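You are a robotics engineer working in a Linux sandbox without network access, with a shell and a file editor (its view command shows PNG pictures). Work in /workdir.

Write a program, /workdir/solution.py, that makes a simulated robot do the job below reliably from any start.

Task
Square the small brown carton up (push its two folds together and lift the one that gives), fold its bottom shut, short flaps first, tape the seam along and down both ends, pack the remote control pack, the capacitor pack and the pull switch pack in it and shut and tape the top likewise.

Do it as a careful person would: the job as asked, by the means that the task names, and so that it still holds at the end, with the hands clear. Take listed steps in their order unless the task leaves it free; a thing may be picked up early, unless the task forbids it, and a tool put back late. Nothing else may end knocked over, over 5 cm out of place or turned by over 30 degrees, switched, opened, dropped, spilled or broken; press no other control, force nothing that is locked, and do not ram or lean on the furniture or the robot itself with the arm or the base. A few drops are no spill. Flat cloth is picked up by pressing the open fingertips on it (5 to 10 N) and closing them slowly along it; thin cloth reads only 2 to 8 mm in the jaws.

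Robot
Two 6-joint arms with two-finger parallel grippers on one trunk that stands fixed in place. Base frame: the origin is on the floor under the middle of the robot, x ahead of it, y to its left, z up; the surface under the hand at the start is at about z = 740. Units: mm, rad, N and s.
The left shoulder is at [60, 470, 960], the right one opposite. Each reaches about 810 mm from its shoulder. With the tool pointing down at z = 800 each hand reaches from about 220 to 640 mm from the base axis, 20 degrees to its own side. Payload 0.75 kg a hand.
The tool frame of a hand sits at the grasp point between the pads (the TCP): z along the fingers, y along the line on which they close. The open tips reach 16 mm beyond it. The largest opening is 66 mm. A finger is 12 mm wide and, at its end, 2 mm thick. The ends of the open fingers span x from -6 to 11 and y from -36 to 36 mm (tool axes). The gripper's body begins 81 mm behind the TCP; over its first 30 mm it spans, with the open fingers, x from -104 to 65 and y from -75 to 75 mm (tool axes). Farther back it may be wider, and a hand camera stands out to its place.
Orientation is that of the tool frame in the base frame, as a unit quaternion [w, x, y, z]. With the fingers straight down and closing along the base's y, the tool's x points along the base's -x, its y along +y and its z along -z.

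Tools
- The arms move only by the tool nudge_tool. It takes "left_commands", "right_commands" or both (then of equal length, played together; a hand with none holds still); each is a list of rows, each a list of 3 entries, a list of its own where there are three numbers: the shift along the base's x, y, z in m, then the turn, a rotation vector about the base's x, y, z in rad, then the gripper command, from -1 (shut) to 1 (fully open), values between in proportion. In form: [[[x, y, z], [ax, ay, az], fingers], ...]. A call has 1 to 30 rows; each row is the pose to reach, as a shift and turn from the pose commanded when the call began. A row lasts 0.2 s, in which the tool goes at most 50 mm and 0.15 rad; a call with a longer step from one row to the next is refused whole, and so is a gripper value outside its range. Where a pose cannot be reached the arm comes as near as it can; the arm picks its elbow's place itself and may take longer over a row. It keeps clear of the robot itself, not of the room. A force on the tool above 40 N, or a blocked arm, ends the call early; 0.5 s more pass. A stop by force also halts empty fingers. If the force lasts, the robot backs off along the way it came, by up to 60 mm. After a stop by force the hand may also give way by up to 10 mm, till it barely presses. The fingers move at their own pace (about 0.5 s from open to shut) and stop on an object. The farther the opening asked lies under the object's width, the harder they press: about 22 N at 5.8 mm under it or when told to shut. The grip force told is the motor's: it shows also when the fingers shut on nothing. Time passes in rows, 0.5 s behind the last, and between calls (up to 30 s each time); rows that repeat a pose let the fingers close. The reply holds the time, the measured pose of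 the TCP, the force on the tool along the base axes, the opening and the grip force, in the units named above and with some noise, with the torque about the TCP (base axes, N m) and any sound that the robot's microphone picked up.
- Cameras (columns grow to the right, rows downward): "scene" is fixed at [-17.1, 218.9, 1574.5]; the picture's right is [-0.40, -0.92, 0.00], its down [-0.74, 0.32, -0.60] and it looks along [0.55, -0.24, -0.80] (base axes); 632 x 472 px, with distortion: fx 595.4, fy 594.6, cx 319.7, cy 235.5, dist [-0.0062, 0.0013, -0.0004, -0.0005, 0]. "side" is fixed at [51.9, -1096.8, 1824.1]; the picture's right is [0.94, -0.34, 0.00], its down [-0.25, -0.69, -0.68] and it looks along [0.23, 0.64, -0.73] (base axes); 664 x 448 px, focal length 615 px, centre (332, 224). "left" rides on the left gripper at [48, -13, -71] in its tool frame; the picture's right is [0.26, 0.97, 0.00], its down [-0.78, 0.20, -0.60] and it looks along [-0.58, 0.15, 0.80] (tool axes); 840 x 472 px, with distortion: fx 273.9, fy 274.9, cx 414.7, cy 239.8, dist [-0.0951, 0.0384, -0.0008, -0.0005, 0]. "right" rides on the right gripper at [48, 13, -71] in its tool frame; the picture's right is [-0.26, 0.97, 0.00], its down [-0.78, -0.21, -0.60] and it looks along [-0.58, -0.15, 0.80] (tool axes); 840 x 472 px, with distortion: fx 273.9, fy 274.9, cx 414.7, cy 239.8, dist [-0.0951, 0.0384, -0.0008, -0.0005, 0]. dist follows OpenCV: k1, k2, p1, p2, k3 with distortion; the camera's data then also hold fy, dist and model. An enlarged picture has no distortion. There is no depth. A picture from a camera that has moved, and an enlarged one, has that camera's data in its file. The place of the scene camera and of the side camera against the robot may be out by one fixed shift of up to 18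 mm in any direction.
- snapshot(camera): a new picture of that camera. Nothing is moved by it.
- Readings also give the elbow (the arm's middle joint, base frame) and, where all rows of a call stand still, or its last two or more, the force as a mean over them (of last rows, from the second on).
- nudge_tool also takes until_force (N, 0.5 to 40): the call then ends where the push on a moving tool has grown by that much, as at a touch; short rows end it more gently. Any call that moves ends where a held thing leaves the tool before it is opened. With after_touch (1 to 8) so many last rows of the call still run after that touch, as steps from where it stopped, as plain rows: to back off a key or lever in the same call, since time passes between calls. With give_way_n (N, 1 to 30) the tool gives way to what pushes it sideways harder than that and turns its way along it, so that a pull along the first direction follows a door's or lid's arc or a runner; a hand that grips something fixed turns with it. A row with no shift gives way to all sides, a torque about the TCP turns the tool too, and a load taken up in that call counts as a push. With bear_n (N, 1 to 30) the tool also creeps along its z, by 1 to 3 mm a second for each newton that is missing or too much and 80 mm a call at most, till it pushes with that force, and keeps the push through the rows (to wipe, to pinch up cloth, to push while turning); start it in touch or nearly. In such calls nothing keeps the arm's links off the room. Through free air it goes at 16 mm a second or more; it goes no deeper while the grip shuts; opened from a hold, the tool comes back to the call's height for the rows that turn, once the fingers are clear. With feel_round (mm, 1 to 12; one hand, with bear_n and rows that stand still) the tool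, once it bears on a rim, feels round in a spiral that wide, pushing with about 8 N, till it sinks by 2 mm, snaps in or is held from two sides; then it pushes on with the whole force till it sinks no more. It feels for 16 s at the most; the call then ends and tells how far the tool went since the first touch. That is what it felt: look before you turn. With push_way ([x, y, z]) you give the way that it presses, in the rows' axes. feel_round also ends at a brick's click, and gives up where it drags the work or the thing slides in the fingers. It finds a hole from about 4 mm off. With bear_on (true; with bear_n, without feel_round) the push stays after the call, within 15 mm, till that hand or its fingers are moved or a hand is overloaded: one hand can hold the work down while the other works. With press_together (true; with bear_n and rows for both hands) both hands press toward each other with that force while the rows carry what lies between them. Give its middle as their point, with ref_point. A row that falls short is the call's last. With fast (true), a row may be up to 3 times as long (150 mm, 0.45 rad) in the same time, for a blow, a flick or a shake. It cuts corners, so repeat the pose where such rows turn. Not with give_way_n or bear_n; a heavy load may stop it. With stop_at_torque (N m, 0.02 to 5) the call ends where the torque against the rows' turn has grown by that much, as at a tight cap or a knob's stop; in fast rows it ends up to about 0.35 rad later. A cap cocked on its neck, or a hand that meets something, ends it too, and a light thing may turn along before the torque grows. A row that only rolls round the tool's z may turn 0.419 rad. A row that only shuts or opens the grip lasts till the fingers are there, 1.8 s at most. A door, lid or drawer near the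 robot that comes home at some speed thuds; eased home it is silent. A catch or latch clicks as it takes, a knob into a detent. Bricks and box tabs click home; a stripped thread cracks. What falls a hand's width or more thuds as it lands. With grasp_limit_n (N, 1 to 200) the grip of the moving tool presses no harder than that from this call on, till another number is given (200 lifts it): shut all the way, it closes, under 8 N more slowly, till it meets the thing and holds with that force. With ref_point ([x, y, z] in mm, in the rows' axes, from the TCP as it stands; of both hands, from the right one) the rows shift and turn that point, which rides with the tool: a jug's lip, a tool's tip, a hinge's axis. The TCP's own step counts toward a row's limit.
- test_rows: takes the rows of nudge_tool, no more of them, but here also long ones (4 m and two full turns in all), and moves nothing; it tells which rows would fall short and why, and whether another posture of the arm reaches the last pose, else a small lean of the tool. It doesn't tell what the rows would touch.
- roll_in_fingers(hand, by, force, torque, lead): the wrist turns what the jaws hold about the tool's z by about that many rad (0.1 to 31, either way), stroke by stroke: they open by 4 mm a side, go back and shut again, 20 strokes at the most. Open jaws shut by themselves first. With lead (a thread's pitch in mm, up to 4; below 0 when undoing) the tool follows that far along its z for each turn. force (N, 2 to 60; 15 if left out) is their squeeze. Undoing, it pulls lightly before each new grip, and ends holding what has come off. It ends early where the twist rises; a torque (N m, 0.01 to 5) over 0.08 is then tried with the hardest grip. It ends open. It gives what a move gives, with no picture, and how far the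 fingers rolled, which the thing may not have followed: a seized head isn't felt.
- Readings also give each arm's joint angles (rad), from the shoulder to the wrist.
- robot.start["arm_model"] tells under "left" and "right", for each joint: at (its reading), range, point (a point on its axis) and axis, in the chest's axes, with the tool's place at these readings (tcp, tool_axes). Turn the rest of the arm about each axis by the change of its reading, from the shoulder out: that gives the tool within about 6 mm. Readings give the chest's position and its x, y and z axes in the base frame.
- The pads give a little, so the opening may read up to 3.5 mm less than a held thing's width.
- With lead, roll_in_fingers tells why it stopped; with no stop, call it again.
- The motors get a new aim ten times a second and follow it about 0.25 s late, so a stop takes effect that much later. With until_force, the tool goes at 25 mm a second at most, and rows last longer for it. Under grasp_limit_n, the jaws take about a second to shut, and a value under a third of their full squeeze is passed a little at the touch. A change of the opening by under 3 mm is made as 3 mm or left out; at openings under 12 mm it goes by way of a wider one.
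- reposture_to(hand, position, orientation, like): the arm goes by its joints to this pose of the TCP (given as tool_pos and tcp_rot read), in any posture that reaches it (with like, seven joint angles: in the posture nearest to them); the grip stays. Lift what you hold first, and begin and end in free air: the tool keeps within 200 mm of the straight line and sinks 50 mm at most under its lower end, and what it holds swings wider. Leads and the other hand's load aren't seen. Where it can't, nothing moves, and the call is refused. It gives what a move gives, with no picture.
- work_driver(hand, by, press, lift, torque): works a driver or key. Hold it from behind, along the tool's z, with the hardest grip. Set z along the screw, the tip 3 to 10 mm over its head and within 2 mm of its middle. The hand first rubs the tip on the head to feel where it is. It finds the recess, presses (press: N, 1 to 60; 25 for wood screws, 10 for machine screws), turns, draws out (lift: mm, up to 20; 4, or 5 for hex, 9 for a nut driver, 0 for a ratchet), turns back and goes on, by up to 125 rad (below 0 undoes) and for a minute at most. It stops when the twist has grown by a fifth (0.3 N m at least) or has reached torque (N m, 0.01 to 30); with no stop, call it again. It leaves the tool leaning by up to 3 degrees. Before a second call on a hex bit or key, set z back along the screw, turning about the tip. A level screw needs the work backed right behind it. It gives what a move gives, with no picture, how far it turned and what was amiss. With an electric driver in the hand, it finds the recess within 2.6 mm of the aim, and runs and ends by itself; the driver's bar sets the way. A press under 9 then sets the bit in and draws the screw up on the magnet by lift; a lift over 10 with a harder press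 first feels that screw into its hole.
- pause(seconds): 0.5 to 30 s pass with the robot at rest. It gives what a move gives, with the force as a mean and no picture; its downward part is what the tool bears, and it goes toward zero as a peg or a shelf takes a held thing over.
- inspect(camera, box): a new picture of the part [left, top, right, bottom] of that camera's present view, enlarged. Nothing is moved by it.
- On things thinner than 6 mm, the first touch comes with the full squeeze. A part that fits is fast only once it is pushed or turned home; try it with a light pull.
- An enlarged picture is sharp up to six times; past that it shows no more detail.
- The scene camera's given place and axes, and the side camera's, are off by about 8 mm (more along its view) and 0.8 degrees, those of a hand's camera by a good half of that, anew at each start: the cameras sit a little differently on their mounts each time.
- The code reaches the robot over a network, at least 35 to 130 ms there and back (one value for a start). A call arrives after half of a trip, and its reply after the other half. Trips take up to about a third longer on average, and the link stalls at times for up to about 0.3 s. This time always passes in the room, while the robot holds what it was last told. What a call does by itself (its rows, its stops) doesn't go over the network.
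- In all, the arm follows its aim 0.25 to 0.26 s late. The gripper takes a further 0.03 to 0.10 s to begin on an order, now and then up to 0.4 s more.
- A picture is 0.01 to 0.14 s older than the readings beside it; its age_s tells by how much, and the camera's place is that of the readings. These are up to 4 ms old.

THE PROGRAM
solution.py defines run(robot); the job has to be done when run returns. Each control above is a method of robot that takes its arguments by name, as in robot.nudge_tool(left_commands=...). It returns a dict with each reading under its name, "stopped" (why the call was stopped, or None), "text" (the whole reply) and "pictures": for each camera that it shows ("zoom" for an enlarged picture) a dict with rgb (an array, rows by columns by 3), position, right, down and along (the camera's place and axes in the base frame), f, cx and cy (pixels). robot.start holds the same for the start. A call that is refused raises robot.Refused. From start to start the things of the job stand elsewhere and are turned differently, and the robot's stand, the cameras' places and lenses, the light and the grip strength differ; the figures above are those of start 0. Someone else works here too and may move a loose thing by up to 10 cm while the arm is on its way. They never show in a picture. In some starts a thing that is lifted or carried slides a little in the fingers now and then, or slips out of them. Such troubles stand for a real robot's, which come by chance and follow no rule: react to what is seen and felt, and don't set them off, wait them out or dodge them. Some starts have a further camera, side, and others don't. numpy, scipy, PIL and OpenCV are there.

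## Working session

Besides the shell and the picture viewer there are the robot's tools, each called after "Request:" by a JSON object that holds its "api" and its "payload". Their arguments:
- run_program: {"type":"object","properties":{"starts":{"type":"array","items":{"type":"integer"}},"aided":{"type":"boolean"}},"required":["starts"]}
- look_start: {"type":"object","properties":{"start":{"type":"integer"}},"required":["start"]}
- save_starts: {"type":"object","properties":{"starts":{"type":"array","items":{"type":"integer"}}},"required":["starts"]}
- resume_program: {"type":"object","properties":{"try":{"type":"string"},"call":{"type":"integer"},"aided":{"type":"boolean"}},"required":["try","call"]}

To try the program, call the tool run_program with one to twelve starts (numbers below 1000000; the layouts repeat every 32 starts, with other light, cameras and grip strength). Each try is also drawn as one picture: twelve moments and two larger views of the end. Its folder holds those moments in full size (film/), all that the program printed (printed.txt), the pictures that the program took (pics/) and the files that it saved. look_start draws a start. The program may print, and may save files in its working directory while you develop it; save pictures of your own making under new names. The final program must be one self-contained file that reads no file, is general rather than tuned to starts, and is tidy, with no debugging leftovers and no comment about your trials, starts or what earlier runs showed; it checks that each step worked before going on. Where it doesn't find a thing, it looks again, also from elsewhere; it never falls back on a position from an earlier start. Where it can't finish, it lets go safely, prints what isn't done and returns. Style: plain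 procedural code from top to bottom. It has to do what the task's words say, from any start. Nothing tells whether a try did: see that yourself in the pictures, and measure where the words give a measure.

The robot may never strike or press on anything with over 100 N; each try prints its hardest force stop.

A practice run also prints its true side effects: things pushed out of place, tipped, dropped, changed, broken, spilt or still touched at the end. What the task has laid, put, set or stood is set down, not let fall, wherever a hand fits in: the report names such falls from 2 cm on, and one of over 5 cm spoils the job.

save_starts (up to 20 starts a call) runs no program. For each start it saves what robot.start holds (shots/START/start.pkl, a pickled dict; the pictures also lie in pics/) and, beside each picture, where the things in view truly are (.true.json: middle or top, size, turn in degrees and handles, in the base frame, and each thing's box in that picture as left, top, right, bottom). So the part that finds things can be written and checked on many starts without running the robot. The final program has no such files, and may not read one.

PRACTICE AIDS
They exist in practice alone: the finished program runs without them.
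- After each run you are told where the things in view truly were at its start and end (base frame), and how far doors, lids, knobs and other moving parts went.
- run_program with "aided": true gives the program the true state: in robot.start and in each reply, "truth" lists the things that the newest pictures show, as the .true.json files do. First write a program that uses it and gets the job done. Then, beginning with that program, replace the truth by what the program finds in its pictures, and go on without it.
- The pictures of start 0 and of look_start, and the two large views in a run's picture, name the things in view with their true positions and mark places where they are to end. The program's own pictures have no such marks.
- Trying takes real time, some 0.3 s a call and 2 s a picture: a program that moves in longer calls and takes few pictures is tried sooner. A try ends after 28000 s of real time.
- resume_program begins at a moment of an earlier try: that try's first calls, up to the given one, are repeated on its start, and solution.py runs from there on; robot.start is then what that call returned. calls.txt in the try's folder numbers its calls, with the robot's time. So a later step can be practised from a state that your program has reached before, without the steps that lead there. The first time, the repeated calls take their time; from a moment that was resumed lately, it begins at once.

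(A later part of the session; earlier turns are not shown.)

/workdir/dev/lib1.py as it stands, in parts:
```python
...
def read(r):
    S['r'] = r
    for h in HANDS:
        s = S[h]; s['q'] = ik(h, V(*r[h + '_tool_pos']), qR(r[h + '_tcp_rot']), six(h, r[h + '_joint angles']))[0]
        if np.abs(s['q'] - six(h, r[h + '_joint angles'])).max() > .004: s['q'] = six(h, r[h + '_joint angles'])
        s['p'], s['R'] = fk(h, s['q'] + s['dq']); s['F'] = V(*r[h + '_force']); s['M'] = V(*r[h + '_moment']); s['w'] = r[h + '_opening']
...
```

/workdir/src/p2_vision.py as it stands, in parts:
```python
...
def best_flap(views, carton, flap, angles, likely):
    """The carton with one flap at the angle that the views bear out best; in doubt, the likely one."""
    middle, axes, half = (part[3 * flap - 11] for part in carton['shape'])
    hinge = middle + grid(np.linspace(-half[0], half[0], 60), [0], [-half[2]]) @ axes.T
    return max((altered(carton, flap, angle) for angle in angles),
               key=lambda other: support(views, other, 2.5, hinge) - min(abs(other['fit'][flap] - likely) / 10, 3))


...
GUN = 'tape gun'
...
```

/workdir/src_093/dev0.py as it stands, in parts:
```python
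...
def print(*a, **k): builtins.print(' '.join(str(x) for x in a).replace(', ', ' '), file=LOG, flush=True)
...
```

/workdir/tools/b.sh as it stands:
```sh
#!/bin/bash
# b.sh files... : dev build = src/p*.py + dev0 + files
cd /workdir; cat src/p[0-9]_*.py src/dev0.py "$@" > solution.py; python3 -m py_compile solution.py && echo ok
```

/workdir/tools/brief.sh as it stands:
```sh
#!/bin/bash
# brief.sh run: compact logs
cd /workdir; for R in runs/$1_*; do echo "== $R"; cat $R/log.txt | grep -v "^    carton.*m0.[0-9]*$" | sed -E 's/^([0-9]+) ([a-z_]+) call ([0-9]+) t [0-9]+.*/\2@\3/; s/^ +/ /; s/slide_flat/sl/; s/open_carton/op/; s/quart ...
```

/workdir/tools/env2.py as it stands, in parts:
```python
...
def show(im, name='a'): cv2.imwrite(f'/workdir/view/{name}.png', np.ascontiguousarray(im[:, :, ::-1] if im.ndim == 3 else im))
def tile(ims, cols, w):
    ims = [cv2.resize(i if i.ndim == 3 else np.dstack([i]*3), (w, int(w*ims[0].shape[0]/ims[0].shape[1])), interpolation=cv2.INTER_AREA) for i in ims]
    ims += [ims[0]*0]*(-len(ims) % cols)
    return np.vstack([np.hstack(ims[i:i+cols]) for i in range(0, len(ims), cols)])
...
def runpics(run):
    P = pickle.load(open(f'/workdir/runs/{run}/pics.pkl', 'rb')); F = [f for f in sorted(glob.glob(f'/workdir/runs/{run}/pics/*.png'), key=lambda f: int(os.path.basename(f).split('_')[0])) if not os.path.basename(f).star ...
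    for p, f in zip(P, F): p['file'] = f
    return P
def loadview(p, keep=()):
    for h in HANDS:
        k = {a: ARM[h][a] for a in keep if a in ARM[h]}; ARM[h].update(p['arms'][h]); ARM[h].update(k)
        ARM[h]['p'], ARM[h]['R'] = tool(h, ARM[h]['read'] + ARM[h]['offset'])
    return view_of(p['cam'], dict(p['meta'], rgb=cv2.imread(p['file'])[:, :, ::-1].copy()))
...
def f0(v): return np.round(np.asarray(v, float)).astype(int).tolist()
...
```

```bash
cd /workdir; python3 tools/dry2.py 7 why tape_far_end 2>&1 | tail -12 | cut -c1-220; python3 tools/dry2.py 18 why pack:4 2>&1 | tail -12 | cut -c1-220; tools/b.sh src/dev1.py
```

```text
7 tape_far_end:300 < run_tape:314 pull switch pack right row 4 cart 7 d 2.4 tool [ -5. -33.  16.] at [275. -68. 847.] carton [354.   0.  42.]
7 tape_far_end:300 < run_tape:314 pull switch pack right row 6 cart 1 d 2.4 tool [-5. 33. 16.] at [340. -79. 847.] carton [354.   0.  42.]
7 tape_far_end:300 < run_tape:314 pull switch pack right row 6 cart 7 d 2.4 tool [ -5. -33.  16.] at [275. -68. 847.] carton [354.   0.  42.]
7 tape_far_end:300 < run_tape:314 pull switch pack right row 8 cart 1 d 2.4 tool [-5. 33. 16.] at [340. -79. 847.] carton [354.   0.  42.]
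7 tape_far_end:300 < run_tape:314 pull switch pack right row 8 cart 7 d 2.4 tool [ -5. -33.  16.] at [275. -68. 847.] carton [354.   0.  42.]
7 tape_far_end:300 < run_tape:314 pull switch pack right row 10 cart 1 d 2.4 tool [-5. 33. 16.] at [340. -79. 847.] carton [354.   0.  42.]
7 tape_far_end:300 < run_tape:314 pull switch pack right row 10 cart 7 d 2.4 tool [ -5. -33.  16.] at [275. -68. 847.] carton [354.   0.  42.]
7 tape_far_end:300 < run_tape:314 pull switch pack right row 12 cart 1 d 2.4 tool [-5. 33. 16.] at [340. -79. 847.] carton [354.   0.  42.]
7 tape_far_end:300 < run_tape:314 pull switch pack right row 12 cart 7 d 2.4 tool [ -5. -33.  16.] at [275. -68. 847.] carton [354.   0.  42.]
7 time 924 pics 58 turn  tape None  T[333  20  41] [300 -20]9.0l37/0/12/10 [300 -20]12.0r22/0/0/12 [330  10]12.0r22/0/0/-20 T[354   0  42]
tape_far_end:295 < run_tape:314              llim 2@7 things -3@7
tape_far_end:300 < run_tape:314              things 7@7
18 let_go_of_pack:441 < pack:434 pull switch pack right row 1 cart 7 d 2.1 tool [ -6.  54. -48.] at [286. -51. 847.] carton [362. -15.  90.]
18 let_go_of_pack:441 < pack:434 pull switch pack right row 2 cart 4 d 3.7 tool [  25.  -35. -153.] at [ 391. -118.  911.] carton [362. -15.  90.]
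18 let_go_of_pack:441 < pack:434 pull switch pack right row 2 cart 6 d -0.8 tool [ 15.  50. -38.] at [287. -66. 828.] carton [362. -15.  90.]
18 let_go_of_pack:441 < pack:434 pull switch pack right row 2 cart 7 d 2.1 tool [ -6.  54. -48.] at [286. -51. 847.] carton [362. -15.  90.]
18 pack:435 < pack_it:123 pull switch pack right row 0 cart 6 d -0.2 tool [ 13.  47. -27.] at [287. -60. 836.] carton [362. -15.  90.]
18 pack:435 < pack_it:123 pull switch pack right row 0 cart 7 d 1.5 tool [ 15.  52. -38.] at [285. -66. 846.] carton [362. -15.  90.]
18 pack:435 < pack_it:123 pull switch pack right row 1 cart 6 d 2.5 tool [ 11.  42. -16.] at [290. -54. 844.] carton [362. -15.  90.]
18 pack:435 < pack_it:123 pull switch pack right row 1 cart 7 d 3.7 tool [ 11.  42. -16.] at [290. -54. 844.] carton [362. -15.  90.]
18 time 872 pics 54 turn  tape None  T[333  20  41] [362 -15]4.0r37/13/12/10 [362 -15]0.0r30/0/0/12 [362 -15]12.0r22/0/0/-20 T[354   0  42]
pack:419 < pack_it:123                       tab 4@18 things -0@18
pack:423 < pack_it:123                       tab 4@18 things -0@18
pack:429 < pack_it:123                       things 10@18
ok
```

```bash
cd /workdir; python3 tools/dry2.py 7 why tape_far_end 2>&1 | grep thing | head | cut -c1-220; python3 tools/dry2.py 18 why pack:4 2>&1 | grep thing | head -12 | cut -c1-220
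```

```text
7 tape_far_end:295 < run_tape:314 pull switch pack left row 0 thing0 0 d 2.9 tool [-115.   22.  -95.] at [733. 293. 875.] carton [354.   0.  42.]
7 tape_far_end:295 < run_tape:314 pull switch pack left row 1 thing0 0 d 1.1 tool [-115.   22.  -95.] at [733. 293. 872.] carton [354.   0.  42.]
7 tape_far_end:295 < run_tape:314 pull switch pack left row 2 thing0 0 d -0.7 tool [-115.   22.  -95.] at [733. 293. 869.] carton [354.   0.  42.]
7 tape_far_end:295 < run_tape:314 pull switch pack left row 3 thing0 0 d -2.5 tool [-115.   22.  -95.] at [733. 293. 866.] carton [354.   0.  42.]
7 tape_far_end:295 < run_tape:314 pull switch pack left row 4 thing0 0 d -2.5 tool [-115.   22.  -95.] at [733. 293. 866.] carton [354.   0.  42.]
tape_far_end:295 < run_tape:314              llim 2@7 things -3@7
tape_far_end:300 < run_tape:314              things 7@7
18 pack:419 < pack_it:123 capacitor pack right row 2 thing1 0 d 2.2 tool [-1. 40.  5.] at [ 587. -305.  774.] carton [362. -15.  90.]
18 pack:419 < pack_it:123 capacitor pack right row 0 thing1 0 d -0.4 tool [-2. 44. -6.] at [ 583. -303.  774.] carton [362. -15.  90.]
18 pack:423 < pack_it:123 capacitor pack right row 0 thing1 0 d -0.4 tool [-2. 44. -6.] at [ 583. -303.  774.] carton [362. -15.  90.]
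18 pack:423 < pack_it:123 capacitor pack right row 1 thing1 0 d -0.4 tool [-2. 44. -6.] at [ 583. -303.  774.] carton [362. -15.  90.]
18 pack:423 < pack_it:123 capacitor pack right row 2 thing1 0 d -0.4 tool [-2. 44. -6.] at [ 583. -303.  774.] carton [362. -15.  90.]
pack:419 < pack_it:123                       tab 4@18 things -0@18
pack:423 < pack_it:123                       tab 4@18 things -0@18
pack:429 < pack_it:123                       things 10@18
```

Request:
{"api": "run_program", "payload": {"starts": [101,98,103,110], "aided": true}}

```text
start 101: the program ran to its end; ended at 929 s after 478 calls; force stops 0; side effects: none; picture: runs/095_start101/film.png
truly, at the start (base frame, mm): small brown carton middle [325.0, 88.0, 742.0], turned -89.0 degrees; remote control pack middle [506.0, -50.0, 755.0], turned -89.0 degrees; small brown carton inside top [281.0, 87.0, 818.0], turned -89.0 degrees; capacitor pack middle [541.0, -272.0, 759.0], turned -97.0 degrees; pull switch pack middle [444.0, -271.0, 757.0], turned -91.0 degrees; small brown carton left wall middle [325.0, 123.0, 748.0], turned to 2.0 degrees (shut 90.0, open 0.0); small brown carton left bottom flap middle [240.0, 122.0, 748.0], turned to 0.0 degrees (shut 90.0, open 0.0); small brown carton left top flap middle [410.0, 124.0, 748.0], turned to 0.0 degrees (shut 90.0, open 0.0); small brown carton front bottom flap middle [236.0, 86.0, 742.0], turned to 0.0 degrees (shut 90.0, open 0.0); small brown carton front top flap middle [414.0, 89.0, 742.0], turned to 0.0 degrees (shut 90.0, open 0.0); red tape gun middle [336.0, 307.0, 769.0], turned 7.0 degrees; small brown carton right top flap middle [412.0, -96.0, 744.0], turned to -0.0 degrees (shut 90.0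, open 0.0); small brown carton back wall middle [327.0, -62.0, 751.0], turned to 178.0 degrees (shut 90.0, open 0.0); small brown carton right wall middle [328.0, -98.0, 744.0], turned to 2.0 degrees (shut 90.0, open 0.0); small brown carton back top flap middle [416.0, -61.0, 751.0], turned to 0.0 degrees (shut 90.0, open 0.0); small brown carton back bottom flap middle [238.0, -63.0, 751.0], turned to 0.0 degrees (shut 90.0, open 0.0)
truly, at the end (base frame, mm): small brown carton middle [401.0, -61.0, 792.0], turned -135.0 degrees; remote control pack middle [391.0, -13.0, 762.0], turned -136.0 degrees; small brown carton inside top [347.0, -6.0, 748.0], turned -135.0 degrees; capacitor pack middle [364.0, 54.0, 766.0], turned -134.0 degrees; pull switch pack middle [296.0, -3.0, 764.0], turned -136.0 degrees; red tape gun middle [336.0, 305.0, 769.0], turned 6.0 degrees; small brown carton right top flap middle [294.0, -58.0, 839.0], turned to 90.0 degrees (shut 90.0, open 0.0); small brown carton left top flap middle [400.0, 45.0, 839.0], turned to 90.0 degrees (shut 90.0, open 0.0); small brown carton right wall middle [267.0, -85.0, 792.0], turned to 89.3 degrees (shut 90.0, open 0.0); small brown carton front top flap middle [374.0, -34.0, 843.0], turned to 90.3 degrees (shut 90.0, open 0.0); small brown carton back top flap middle [319.0, 20.0, 843.0], turned to 90.3 degrees (shut 90.0, open 0.0); small brown carton left wall middle [426.0, 72.0, 792.0], turned to 89.3 degrees (shut 90.0, open 0.0); small brown carton back wall middle [292.0, 47.0, 792.0], turned to 90.7 degrees (shut 90.0, open 0.0); small brown carton left bottom flap middle [400.0, 45.0, 745.0], turned to 89.7 degrees (shut 90.0, open 0.0); small brown carton back bottom flap middle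 [319.0, 20.0, 742.0], turned to 90.0 degrees (shut 90.0, open 0.0); blue plug middle [554.0, -508.0, 746.0], turned 179.0 degrees
truly, parts that move: small brown carton left wall turns from 90 (shut) to 0 (open) degrees: 2 at the start, 2 to 135 on the way, 89.3 at the end; small brown carton left bottom flap turns from 90 (shut) to 0 (open) degrees: 0 at the start, 0 to 140.9 on the way, 89.7 at the end; small brown carton left top flap turns from 90 (shut) to 0 (open) degrees: 0 at the start, -5 to 134.4 on the way, 90 at the end; small brown carton front bottom flap turns from 90 (shut) to 0 (open) degrees: 0 at the start, -0.1 to 90.5 on the way, 90 at the end; small brown carton front top flap turns from 90 (shut) to 0 (open) degrees: 0 at the start, -135.5 to 90.5 on the way, 90.3 at the end; small brown carton right top flap turns from 90 (shut) to 0 (open) degrees: -0 at the start, -4.3 to 138.8 on the way, 90 at the end; small brown carton back wall turns from 90 (shut) to 0 (open) degrees: 178 at the start, 45 to 178 on the way, 90.7 at the end; small brown carton right wall turns from 90 (shut) to 0 (open) degrees: 2 at the start, 2 to 135 on the way, 89.3 at the end

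start 98: the program ran to its end; ended at 682 s after 364 calls; force stops 0; side effects: none; picture: runs/095_start98/film.png
truly, at the start (base frame, mm): small brown carton middle [393.0, 29.0, 742.0], turned -92.0 degrees; remote control pack middle [560.0, -170.0, 755.0], turned -112.0 degrees; small brown carton inside top [349.0, 31.0, 818.0], turned -92.0 degrees; capacitor pack middle [584.0, -300.0, 759.0], turned -99.0 degrees; pull switch pack middle [496.0, -300.0, 757.0], turned -83.0 degrees; small brown carton left bottom flap middle [310.0, 68.0, 748.0], turned to 0.0 degrees (shut 90.0, open 0.0); small brown carton left wall middle [395.0, 64.0, 748.0], turned to 2.0 degrees (shut 90.0, open 0.0); small brown carton front bottom flap middle [304.0, 33.0, 742.0], turned to 0.0 degrees (shut 90.0, open 0.0); small brown carton left top flap middle [480.0, 61.0, 748.0], turned to 0.0 degrees (shut 90.0, open 0.0); small brown carton right top flap middle [470.0, -159.0, 744.0], turned to -0.0 degrees (shut 90.0, open 0.0); small brown carton right wall middle [385.0, -156.0, 744.0], turned to 2.0 degrees (shut 90.0, open 0.0); small brown carton front top flap middle [482.0, 26.0, 742.0], turned to 0.0 degrees (shut 90.0, open 0.0); small brown carton back top flap middle [475.0, -124.0, 751.0], turned to 0.0 degrees (shut 90.0, open 0.0); red tape gun middle [404.0, 278.0, 769.0], turned 25.0 degrees; small brown carton back wall middle [387.0, -120.0, 751.0], turned to 178.0 degrees (shut 90.0, open 0.0); small brown carton right bottom flap middle [300.0, -152.0, 744.0], turned to -0.0 degrees (shut 90.0, open 0.0)
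truly, at the end (base frame, mm): small brown carton middle [276.0, 58.0, 866.0], turned -142.0 degrees; remote control pack middle [560.0, -170.0, 755.0], turned -112.0 degrees; small brown carton inside top [323.0, -2.0, 911.0], turned -142.0 degrees; capacitor pack middle [584.0, -300.0, 759.0], turned -99.0 degrees; pull switch pack middle [498.0, -316.0, 757.0], turned -82.0 degrees; red tape gun middle [287.0, 146.0, 789.0], turned 54.0 degrees; small brown carton right bottom flap middle [265.0, -47.0, 912.0], turned to 91.5 degrees (shut 90.0, open 0.0); small brown carton back wall middle [371.0, -63.0, 866.0], turned to 89.8 degrees (shut 90.0, open 0.0); small brown carton left bottom flap middle [382.0, 43.0, 912.0], turned to 91.5 degrees (shut 90.0, open 0.0); small brown carton back bottom flap middle [347.0, -33.0, 917.0], turned to 90.4 degrees (shut 90.0, open 0.0); small brown carton left wall middle [412.0, 66.0, 866.0], turned to 90.2 degrees (shut 90.0, open 0.0); small brown carton right wall middle [235.0, -71.0, 866.0], turned to 90.2 degrees (shut 90.0, open 0.0); small brown carton front bottom flap middle [300.0, 28.0, 917.0], turned to 90.4 degrees (shut 90.0, open 0.0); small brown carton back top flap middle [371.0, -63.0, 778.0], turned to -0.1 degrees (shut 90.0, open 0.0); small brown carton right top flap middle [235.0, -70.0, 782.0], turned to 0.4 degrees (shut 90.0, open 0.0); small brown carton left top flap middle [412.0, 66.0, 782.0], turned to -0.0 degrees (shut 90.0, open 0.0)
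truly, parts that move: small brown carton left bottom flap turns from 90 (shut) to 0 (open) degrees: 0 at the start, 0 to 141 on the way, 91.5 at the end; small brown carton left wall turns from 90 (shut) to 0 (open) degrees: 2 at the start, 2 to 135 on the way, 90.2 at the end; small brown carton front bottom flap turns from 90 (shut) to 0 (open) degrees: 0 at the start, 0 to 90.5 on the way, 90.4 at the end; small brown carton left top flap turns from 90 (shut) to 0 (open) degrees: 0 at the start, 0 to 0 on the way, -0 at the end; small brown carton right top flap turns from 90 (shut) to 0 (open) degrees: -0 at the start, -0 to 0.4 on the way, 0.4 at the end; small brown carton right wall turns from 90 (shut) to 0 (open) degrees: 2 at the start, 2 to 135 on the way, 90.2 at the end; small brown carton front top flap turns from 90 (shut) to 0 (open) degrees: 0 at the start, -4.9 to 1.1 on the way, 0.2 at the end; small brown carton back top flap turns from 90 (shut) to 0 (open) degrees: 0 at the start, -0.9 to 5.1 on the way, -0.1 at the end

start 103: the program ran to its end; ended at 902 s after 469 calls; force stops 0; side effects: none; picture: runs/095_start103/film.png
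truly, at the start (base frame, mm): remote control pack middle [564.0, 16.0, 755.0], turned -88.0 degrees; small brown carton inside top [288.0, 114.0, 818.0], turned -79.0 degrees; capacitor pack middle [598.0, -169.0, 759.0], turned -100.0 degrees; pull switch pack middle [490.0, -164.0, 757.0], turned -102.0 degrees; small brown carton left wall middle [326.0, 157.0, 748.0], turned to 2.0 degrees (shut 90.0, open 0.0); small brown carton left bottom flap middle [242.0, 141.0, 748.0], turned to 0.0 degrees (shut 90.0, open 0.0); small brown carton left top flap middle [409.0, 172.0, 748.0], turned to 0.0 degrees (shut 90.0, open 0.0); small brown carton front bottom flap middle [245.0, 106.0, 742.0], turned to 0.0 degrees (shut 90.0, open 0.0); small brown carton front top flap middle [419.0, 138.0, 742.0], turned to 0.0 degrees (shut 90.0, open 0.0); small brown carton back wall middle [360.0, -25.0, 751.0], turned to 178.0 degrees (shut 90.0, open 0.0); small brown carton back bottom flap middle [272.0, -41.0, 751.0], turned to 0.0 degrees (shut 90.0, open 0.0); small brown carton back top flap middle [447.0, -9.0, 751.0], turned to 0.0 degrees (shut 90.0, open 0.0); small brown carton right wall middle [366.0, -60.0, 744.0], turned to 2.0 degrees (shut 90.0, open 0.0); small brown carton right bottom flap middle [283.0, -75.0, 744.0], turned to -0.0 degrees (shut 90.0, open 0.0); small brown carton right top flap middle [450.0, -44.0, 744.0], turned to -0.0 degrees (shut 90.0, open 0.0); red tape gun middle [432.0, 411.0, 769.0], turned 17.0 degrees
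truly, at the end (base frame, mm): small brown carton middle [409.0, -51.0, 792.0], turned -134.0 degrees; remote control pack middle [359.0, -40.0, 762.0], turned -139.0 degrees; small brown carton inside top [354.0, 3.0, 748.0], turned -134.0 degrees; capacitor pack middle [374.0, 64.0, 766.0], turned -133.0 degrees; pull switch pack middle [301.0, 0.0, 764.0], turned -138.0 degrees; red tape gun middle [428.0, 407.0, 769.0], turned 15.0 degrees; small brown carton right top flap middle [301.0, -50.0, 839.0], turned to 90.0 degrees (shut 90.0, open 0.0); small brown carton left top flap middle [405.0, 54.0, 839.0], turned to 90.0 degrees (shut 90.0, open 0.0); small brown carton right wall middle [275.0, -78.0, 792.0], turned to 88.8 degrees (shut 90.0, open 0.0); small brown carton back top flap middle [325.0, 28.0, 843.0], turned to 90.3 degrees (shut 90.0, open 0.0); small brown carton front top flap middle [382.0, -24.0, 843.0], turned to 90.3 degrees (shut 90.0, open 0.0); small brown carton left wall middle [431.0, 82.0, 792.0], turned to 88.8 degrees (shut 90.0, open 0.0); small brown carton back wall middle [297.0, 55.0, 792.0], turned to 91.2 degrees (shut 90.0, open 0.0); small brown carton left bottom flap middle [405.0, 54.0, 745.0], turned to 89.7 degrees (shut 90.0, open 0.0); blue plug middle [604.0, -408.0, 746.0], turned 179.0 degrees; small brown carton back bottom flap middle [325.0, 28.0, 742.0], turned to 90.0 degrees (shut 90.0, open 0.0)
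truly, parts that move: small brown carton left wall turns from 90 (shut) to 0 (open) degrees: 2 at the start, 2 to 135 on the way, 88.8 at the end; small brown carton left bottom flap turns from 90 (shut) to 0 (open) degrees: 0 at the start, -0.5 to 140.9 on the way, 89.7 at the end; small brown carton left top flap turns from 90 (shut) to 0 (open) degrees: 0 at the start, -1.2 to 134.4 on the way, 90 at the end; small brown carton front bottom flap turns from 90 (shut) to 0 (open) degrees: 0 at the start, 0 to 90.4 on the way, 90 at the end; small brown carton front top flap turns from 90 (shut) to 0 (open) degrees: 0 at the start, -134.8 to 90.3 on the way, 90.3 at the end; small brown carton back wall turns from 90 (shut) to 0 (open) degrees: 178 at the start, 45 to 178 on the way, 91.2 at the end; small brown carton back bottom flap turns from 90 (shut) to 0 (open) degrees: 0 at the start, 0 to 90.4 on the way, 90 at the end; small brown carton back top flap turns from 90 (shut) to 0 (open) degrees: 0 at the start, -128 to 90.4 on the way, 90.3 at the end

start 110: the program ran to its end; ended at 1114 s after 558 calls; force stops 0; side effects: none; picture: runs/095_start110/film.png
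truly, at the start (base frame, mm): small brown carton middle [351.0, 128.0, 742.0], turned -106.0 degrees; remote control pack middle [494.0, -55.0, 755.0], turned -92.0 degrees; small brown carton inside top [308.0, 140.0, 818.0], turned -106.0 degrees; capacitor pack middle [550.0, -231.0, 759.0], turned -118.0 degrees; pull switch pack middle [453.0, -231.0, 757.0], turned -88.0 degrees; small brown carton left wall middle [360.0, 161.0, 748.0], turned to 2.0 degrees (shut 90.0, open 0.0); small brown carton right top flap middle [383.0, -73.0, 744.0], turned to -0.0 degrees (shut 90.0, open 0.0); small brown carton right wall middle [301.0, -51.0, 744.0], turned to 2.0 degrees (shut 90.0, open 0.0); small brown carton back top flap middle [396.0, -41.0, 751.0], turned to 0.0 degrees (shut 90.0, open 0.0); small brown carton back wall middle [310.0, -17.0, 751.0], turned to 178.0 degrees (shut 90.0, open 0.0); small brown carton left bottom flap middle [278.0, 184.0, 748.0], turned to 0.0 degrees (shut 90.0, open 0.0); small brown carton left top flap middle [442.0, 139.0, 748.0], turned to 0.0 degrees (shut 90.0, open 0.0); red tape gun middle [354.0, 345.0, 769.0], turned 0.0 degrees; small brown carton front bottom flap middle [265.0, 151.0, 742.0], turned to 0.0 degrees (shut 90.0, open 0.0); small brown carton front top flap middle [436.0, 104.0, 742.0], turned to 0.0 degrees (shut 90.0, open 0.0); small brown carton right bottom flap middle [219.0, -28.0, 744.0], turned to -0.0 degrees (shut 90.0, open 0.0)
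truly, at the end (base frame, mm): small brown carton middle [406.0, -54.0, 792.0], turned -135.0 degrees; remote control pack middle [390.0, -9.0, 762.0], turned -134.0 degrees; small brown carton inside top [352.0, 1.0, 748.0], turned -135.0 degrees; capacitor pack middle [367.0, 63.0, 766.0], turned -135.0 degrees; pull switch pack middle [302.0, 4.0, 764.0], turned -135.0 degrees; red tape gun middle [348.0, 345.0, 769.0], turned 0.0 degrees; small brown carton right top flap middle [298.0, -51.0, 839.0], turned to 90.0 degrees (shut 90.0, open 0.0); small brown carton right wall middle [271.0, -79.0, 792.0], turned to 88.9 degrees (shut 90.0, open 0.0); small brown carton front top flap middle [379.0, -27.0, 843.0], turned to 90.3 degrees (shut 90.0, open 0.0); small brown carton left top flap middle [404.0, 51.0, 839.0], turned to 90.0 degrees (shut 90.0, open 0.0); small brown carton back top flap middle [323.0, 26.0, 843.0], turned to 90.3 degrees (shut 90.0, open 0.0); small brown carton left wall middle [430.0, 79.0, 792.0], turned to 88.9 degrees (shut 90.0, open 0.0); small brown carton back wall middle [296.0, 54.0, 792.0], turned to 91.1 degrees (shut 90.0, open 0.0); blue plug middle [554.0, -458.0, 746.0], turned 179.0 degrees; green plug middle [590.0, -458.0, 746.0], turned 179.0 degrees; small brown carton front bottom flap middle [379.0, -27.0, 742.0], turned to 90.0 degrees (shut 90.0, open 0.0)
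truly, parts that move: small brown carton left wall turns from 90 (shut) to 0 (open) degrees: 2 at the start, 2 to 135 on the way, 88.9 at the end; small brown carton right top flap turns from 90 (shut) to 0 (open) degrees: -0 at the start, -3.7 to 138.8 on the way, 90 at the end; small brown carton right wall turns from 90 (shut) to 0 (open) degrees: 2 at the start, 2 to 135 on the way, 88.9 at the end; small brown carton back top flap turns from 90 (shut) to 0 (open) degrees: 0 at the start, -128.2 to 90.5 on the way, 90.3 at the end; small brown carton back wall turns from 90 (shut) to 0 (open) degrees: 178 at the start, 45 to 178 on the way, 91.1 at the end; small brown carton left bottom flap turns from 90 (shut) to 0 (open) degrees: 0 at the start, 0 to 141.2 on the way, 89.7 at the end; small brown carton left top flap turns from 90 (shut) to 0 (open) degrees: 0 at the start, -5.2 to 134.4 on the way, 90 at the end; small brown carton front bottom flap turns from 90 (shut) to 0 (open) degrees: 0 at the start, -0.2 to 90.4 on the way, 90 at the end
```

```bash
cd /workdir; W=3000 tools/brief.sh 095 | sed -E 's/ gun [0-9]+ \[[^]]*\] off \[[^]]*\]//g; s/ in carton//g'; cat runs/095_start98/log.txt | tail -60
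```

```text
== runs/095_start101
survey [334 13 90] gauge [7.6 -0.1 -0.6] edge 174.0 [3 0 0 0] [-1 -1 0 0] [-3 -3 -1 0] [-3 -1 0 0] sl@43 op@58 q@80 drag@97 sh@114 lo@131 tk@146  tp@162  pb@189  seam 11  end + ###########...  end - ############.. shove@207 q@215 q@232 drag@248 sp@265 drag@281 pack@299  True [28 -22 -30] pack@322  True [55 40 -26] pack@344  True [-33 44 -28] drag@365 sh@383 lo@400 tk@416  tp@432  pb@458  seam 11  end + ##############  end - ############## END call 478 t 929 real 1103 

== runs/095_start103
survey [349 48 100] gauge [3.1 -0.7 -0.1] edge 192.0 [2 -2 0 0] [1 1 -3 0] [0 -1 2 0] [-1 -1 -2 0] sl@43 op@57 q@79 drag@96 sh@114 lo@131 tk@146  tp@162  pb@189  poor look [333 23 41 90 89 90 87 90] 0.6  seam 11  end + ############..  end - #############. shove@211 q@220 q@237 sp@254 drag@270 pack@288  True [-26 -25 -30] pack@310  True [58 34 -26] pack@333  True [-37 37 -28] drag@355 sh@373 lo@390 tk@406  tp@422  pb@449  seam 11  end + ##############  end - ############## END call 469 t 902 real 1075 

== runs/095_start110
survey [331 54 74] gauge [0.5 -1.4 -0.4] edge 162.0 [4 0 1 0] [1 0 0 0] [0 -2 -2 0] [1 -1 1 0] sl@43 op@58 q@80 drag@97 sh@115 lo@132 tk@147   STOP 164 stopped in row 17 (left hand): the held thing left the tool; the commanded pose is now the measured   164 heard: thud While trying to tape the seam: an arm was stopped: stopped in row 17 (left hand): the held thing left the tool; the commanded pose is now the measured one back_off@166 fetch_gun@181 lo@205 tk@220  tp@236  pb@264  seam 11  end + ###########...  end - ############.. shove@283 q@292 q@308 drag@325 sp@343 drag@359 pack@377  True [23 -33 -30] pack@399  True [58 34 -26] pack@423  True [-30 35 -28] drag@445 sh@463 lo@480 tk@496  tp@512  pb@538  seam 11  end + ##############  end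 - ############## END call 558 t 1114 real 1282 

== runs/095_start98
survey [389 -47 88] gauge [-1.0 -1.1 0.7] edge 189.0 [-1 1 0 0] [0 1 -1 0] [2 0 -1 0] [1 0 -1 0] sl@43 op@58 op@79 q@99 drag@116 sh@134 lo@150 tk@165  tp@180  pb@207  STOP 211 stopped in row 4 (left hand): the held thing left the tool; the commanded pose is now the measured o  211 heard: thud While trying to tape the seam: an arm was stopped: stopped in row 4 (left hand): the held thing left the tool; the commanded pose is now the measured one back_off@213  seam 11  end + ###########...  end - ############.. fetch_gun@232 While trying to put the tape gun back: the left arm cannot reach [398. 294. 989.] back_off@239 fetch_gun@254 While trying to put the tape gun back: the fingers missed the tape gun back_off@261 fetch_gun@280 While trying to put the tape gun back: the fingers missed the tape gun back_off@287 fetch_gun@306 While trying to put the tape gun back: the fingers missed the tape gun back_off@312 fetch_gun@331 While trying to put the tape gun back: the fingers missed the tape gun back_off@337 Stopped: could not put the tape gun back. Not done: shut and tape its bottom turn it over pack the three packs shut and tape its top. back_off@356 END call 364 t 682 real 772 

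survey [389 -47 88] gauge [-1.0 -1.1 0.7] edge 189.0 [-1 1 0 0] [0 1 -1 0] [2 0 -1 0] [1 0 -1 0]
01 slide_flat call 43 t 71 [345 -35 90]
    carton [349 -34 91 2 1 1 2 1] m0.91
02 open_carton call 58 t 99 0
    carton [370 -119 88 77 -2 1 2 2] m0.89
03 open_carton call 79 t 154 1
    carton [374 -139 88 93 -6 -1 1 2] m0.88
04 quarter_turn call 99 t 204 0 90 0 0 20
    carton [378 -109 88 90 2 -1 0 2] m0.90
05 drag call 116 t 241 [328 5 39]
    carton [324 6 40 88 1 -3 1 -2] m0.85
06 fold_short_flaps call 134 t 272 0
    carton [324 7 40 88 1 83 0 84] m0.88
07 fold_long_flaps call 150 t 318
    carton [323 8 38 90 84 89 91 90] m0.84
08 take_gun call 165 t 348
    gun 48 [-53 -17 -15] off [2 2 -7]
09 run_tape call 180 t 378 0
    gun 48 [-57 -17 -15] off [1 1 0]
10 put_gun_back call 207 t 439
   STOP 211 stopped in row 4 (left hand): the held thing left the tool; the commanded pose is now the measured o
    211 heard: thud
While trying to tape the seam: an arm was stopped: stopped in row 4 (left hand): the held thing left the tool; the commanded pose is now the measured one
11 back_off call 213 t 448
    carton [322 -4 39 90 86 90 88 90] m0.82
    seam 11
    end + ###########...
    end - ############..
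12 fetch_gun call 232 t 471
While trying to put the tape gun back: the left arm cannot reach [398. 294. 989.]
13 back_off call 239 t 486
    carton [322 -4 39 89 85 90 87 90] m0.80
14 fetch_gun call 254 t 507
While trying to put the tape gun back: the fingers missed the tape gun
15 back_off call 261 t 523
    carton [321 -4 39 89 85 90 87 90] m0.77
16 fetch_gun call 280 t 549
While trying to put the tape gun back: the fingers missed the tape gun
17 back_off call 287 t 564
    carton [322 -4 39 89 85 90 87 90] m0.79
18 fetch_gun call 306 t 590
While trying to put the tape gun back: the fingers missed the tape gun
19 back_off call 312 t 604
    carton [322 -4 39 89 85 90 87 90] m0.77
20 fetch_gun call 331 t 630
While trying to put the tape gun back: the fingers missed the tape gun
21 back_off call 337 t 645
    carton [322 -4 39 89 85 89 87 90] m0.79
Stopped: could not put the tape gun back. Not done: shut and tape its bottom turn it over pack the three packs shut and tape its top.
22 back_off call 356 t 670
END call 364 t 682 real 772
```

View /workdir/runs/095_start98/film.png

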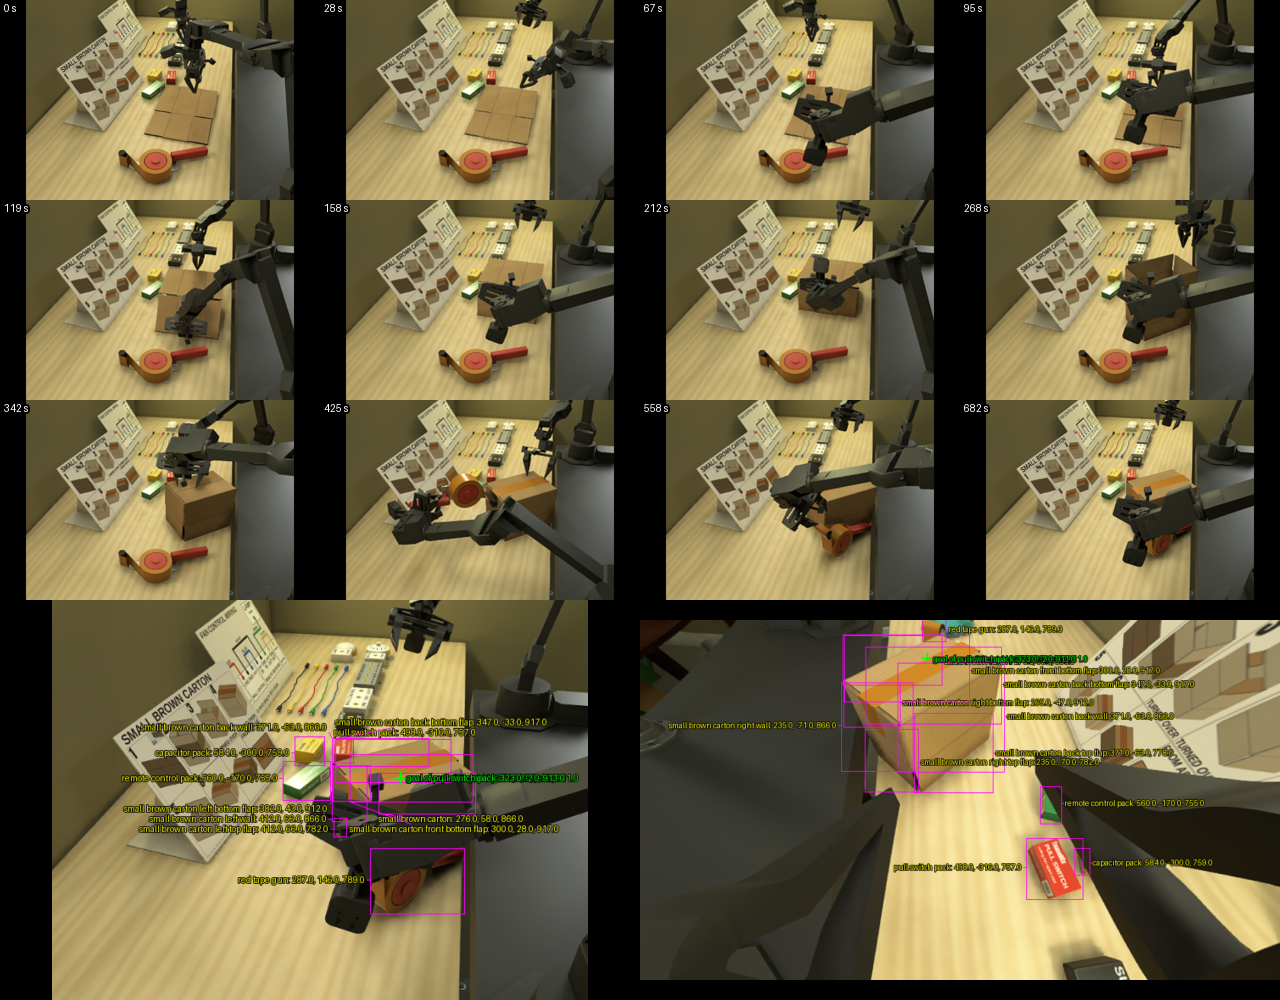

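```bash
cd /workdir; awk '$1>=205 && $1<=262' runs/095_start98/trace.txt | cut -c1-200; python3 - <<'E'
exec(open('/workdir/tools/env2.py').read())
P = runpics('095_start98')
for p in P:
    if 205 < p['n'] < 260:
        g = p['T'].get('red tape gun'); print(p['n'], p['cam'], p['step'], 'seen' if 'red tape gun' in p['seen'] else '-', f0(g['centre']), round(g['yaw']), round(g['tilt']), f0(g['handles'][0]), f0(p['state']['things'][GUN]), p['file'])
E
```

```text
205 436 run_tape+12 l[518 141 1133] F[-8 4 -8] w22 c[322 12 38 90 90 92 90 92] z866 rol[173 5 79] b43 pry2.4 mod[163 -6 81] aim[116 -7 16]
206 437 run_tape+13 r[270 -62 963] F[0 0 -3] w66 c[323 12 38 90 90 92 90 92] z866 rol[174 4 79] b44 pry2.8 mod[163 -5 81] aim[165 -6 80]
207 439 run_tape+14 l[522 193 1191] F[-9 3 -10] w22 r[273 -116 1024] F[3 5 1] w66 c[323 12 38 90 90 92 90 92] z866 rol[211 43 137] b43 pry3.1 mod[198 33 139] aim[165 -6 80]
208 439 put_gun_back+11 l[520 194 1194] F[-8 3 -10] w22 c[323 12 38 90 90 92 90 92] z866 rol[208 45 140] b44 pry2.5 mod[197 35 142] aim[196 33 140]
209 442 put_gun_back+12 l[384 248 1209] F[4 -4 0] w22 c[323 12 38 90 90 92 90 92] z866 rol[205 185 148] b47 pry2.1 mod[201 180 146] aim[195 34 145]
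210 444 put_gun_back+13 l[416 298 1125] F[4 -4 -2] w22 c[323 12 38 90 90 92 90 92] z866 rol[262 206 66] b47 pry2.5 mod[258 200 63] aim[203 180 145]
211 446 put_gun_back+14 l[422 294 1107] F[1 0 0] w0 c[323 -4 38 90 90 92 90 92] z866 rol[292 203 -112] b60 pry26.6 mod[298 245 59] aim[268 213 64] thud
212 447 put_gun_back+14 l[422 294 1108] F[0 0 -1] w0 c[323 -4 38 90 90 92 90 92] z866 rol[292 205 -113] b59 pry26.2 mod[300 246 60] aim[390 85 -48]
213 447 put_gun_back+14 r[272 -117 1023] F[0 1 -1] w66 c[323 -4 38 90 90 92 90 92] z866 rol[292 205 -113] b59 pry26.2 mod[300 246 60] aim[298 245 59]
214 448 back_off+4 l[422 294 1108] F[0 2 -2] w0 c[323 -4 38 90 90 92 90 92] z866 rol[292 205 -113] b59 pry26.3 mod[300 245 60] aim[298 245 59]
215 449 back_off+4 r[272 -117 1023] F[0 0 -1] w66 c[323 -4 38 90 90 92 90 92] z866 rol[292 205 -113] b59 pry25.9 mod[302 245 61] aim[300 246 60]
216 450 back_off+4 l[422 294 1109] F[0 0 0] w20 c[323 -4 38 90 90 92 90 92] z866
217 452 back_off+4 l[421 335 1111] F[3 -3 2] w20 c[323 -4 38 90 90 92 90 92] z866
218 453 back_off+4 r[272 -117 1024] F[-1 0 -1] w66 c[323 -4 38 90 90 92 90 92] z866
219 455 back_off+4 r[271 -156 1061] F[2 4 1] w66 c[323 -4 38 90 90 92 90 92] z866
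233 475 fetch_gun+31 l[362 415 1120] F[5 1 2] w43 c[323 -4 38 90 90 92 90 92] z866 GUN[354 233 827] y56 t90
234 479 fetch_gun+31 l[297 144 1036] F[-2 7 -2] w43 c[323 -4 38 90 90 92 90 92] z866 GUN[354 233 827] y56 t90
235 480 fetch_gun+32 l[301 148 960] F[1 -1 2] w43 c[323 -4 38 90 90 92 90 92] z866 GUN[354 233 827] y56 t90
236 481 fetch_gun+33 l[300 151 954] F[3 -8 0] w43 c[323 -4 38 90 90 92 90 92] z866 GUN[354 233 827] y56 t90
237 483 fetch_gun+34 l[322 183 911] F[2 -3 1] w43 c[323 -4 38 90 90 92 90 92] z866 GUN[354 233 827] y56 t90
238 484 fetch_gun+35 l[322 182 914] F[-3 4 -1] w43 c[323 -4 38 90 90 92 90 92] z866 GUN[354 233 827] y56 t90
239 486 fetch_gun+36 l[322 182 914] F[-1 3 -1] w22 c[323 -4 38 90 90 92 90 92] z866 GUN[353 231 827] y56 t90
240 487 back_off+4 l[322 182 914] F[1 -1 0] w22 c[323 -4 38 90 90 92 90 92] z866
241 488 back_off+4 r[237 -197 992] F[0 1 -1] w66 c[323 -4 38 90 90 92 90 92] z866
242 489 back_off+4 l[322 182 914] F[0 -1 -2] w42 c[323 -4 38 90 90 92 90 92] z866
243 492 back_off+4 l[323 222 1061] F[-1 0 -3] w42 c[323 -4 38 90 90 92 90 92] z866
244 493 back_off+4 r[237 -196 992] F[0 1 -1] w66 c[323 -4 38 90 90 92 90 92] z866
245 495 back_off+4 r[237 -237 1061] F[0 0 -3] w66 c[323 -4 38 90 90 92 90 92] z866
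255 512 fetch_gun+31 l[290 346 1121] F[0 0 1] w43 c[323 -4 38 90 90 92 90 92] z866 GUN[303 168 789] y54 t90
256 515 fetch_gun+31 l[388 290 1037] F[-5 1 -2] w43 c[323 -4 38 90 90 92 90 92] z866 GUN[303 168 789] y54 t90
257 516 fetch_gun+32 l[382 284 958] F[2 0 3] w43 c[323 -4 38 90 90 92 90 92] z866 GUN[303 168 789] y54 t90
258 517 fetch_gun+33 l[384 283 958] F[-5 2 1] w43 c[323 -4 38 90 90 92 90 92] z866 GUN[303 168 789] y54 t90
259 518 fetch_gun+34 l[363 255 913] F[1 1 2] w43 c[323 -4 38 90 90 92 90 92] z866 GUN[296 158 789] y54 t90
260 519 fetch_gun+35 l[362 252 913] F[1 0 3] w43 c[323 -4 38 90 90 92 90 92] z866 GUN[294 155 789] y54 t90
261 522 fetch_gun+36 l[361 252 911] F[-1 2 3] w0 c[323 -4 38 90 90 92 90 92] z866 GUN[288 147 789] y54 t90
262 523 back_off+4 l[360 252 911] F[0 0 -1] w0 c[323 -4 38 90 90 92 90 92] z866
222 left back_off seen [354, 233, 827] 56 90 [327, 192, 908] [423, 295, 0, 0] /workdir/runs/095_start98/pics/261_left.png
224 right back_off seen [354, 233, 827] 56 90 [327, 192, 908] [423, 295, 0, 0] /workdir/runs/095_start98/pics/263_right.png
226 left back_off seen [354, 233, 827] 56 90 [327, 192, 908] [423, 295, 0, 0] /workdir/runs/095_start98/pics/265_left.png
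228 right back_off seen [354, 233, 827] 56 90 [327, 192, 908] [423, 295, 0, 0] /workdir/runs/095_start98/pics/267_right.png
230 left back_off seen [354, 233, 827] 56 90 [327, 192, 908] [423, 295, 0, 0] /workdir/runs/095_start98/pics/269_left.png
232 left back_off seen [354, 233, 827] 56 90 [327, 192, 908] [423, 295, 0, 0] /workdir/runs/095_start98/pics/271_left.png
248 left back_off seen [303, 168, 789] 54 90 [248, 92, 772] [352, 226, 56, 2] /workdir/runs/095_start98/pics/288_left.png
250 right back_off seen [303, 168, 789] 54 90 [248, 92, 772] [352, 226, 56, 2] /workdir/runs/095_start98/pics/291_right.png
252 left back_off seen [303, 168, 789] 54 90 [248, 92, 772] [352, 226, 56, 2] /workdir/runs/095_start98/pics/293_left.png
254 left back_off seen [303, 168, 789] 54 90 [248, 92, 772] [352, 226, 56, 2] /workdir/runs/095_start98/pics/295_left.png
```

```bash
cd /workdir; python3 - <<'E'
exec(open('/workdir/tools/env2.py').read())
P = runpics('095_start98')
ims = []
for p in P:
    if p['n'] in (222, 230, 232, 248, 252, 254):
        v = loadview(p); ims.append(v['rgb'])
show(tile(ims, 2, 800))
E
```

```text
(no output)
```

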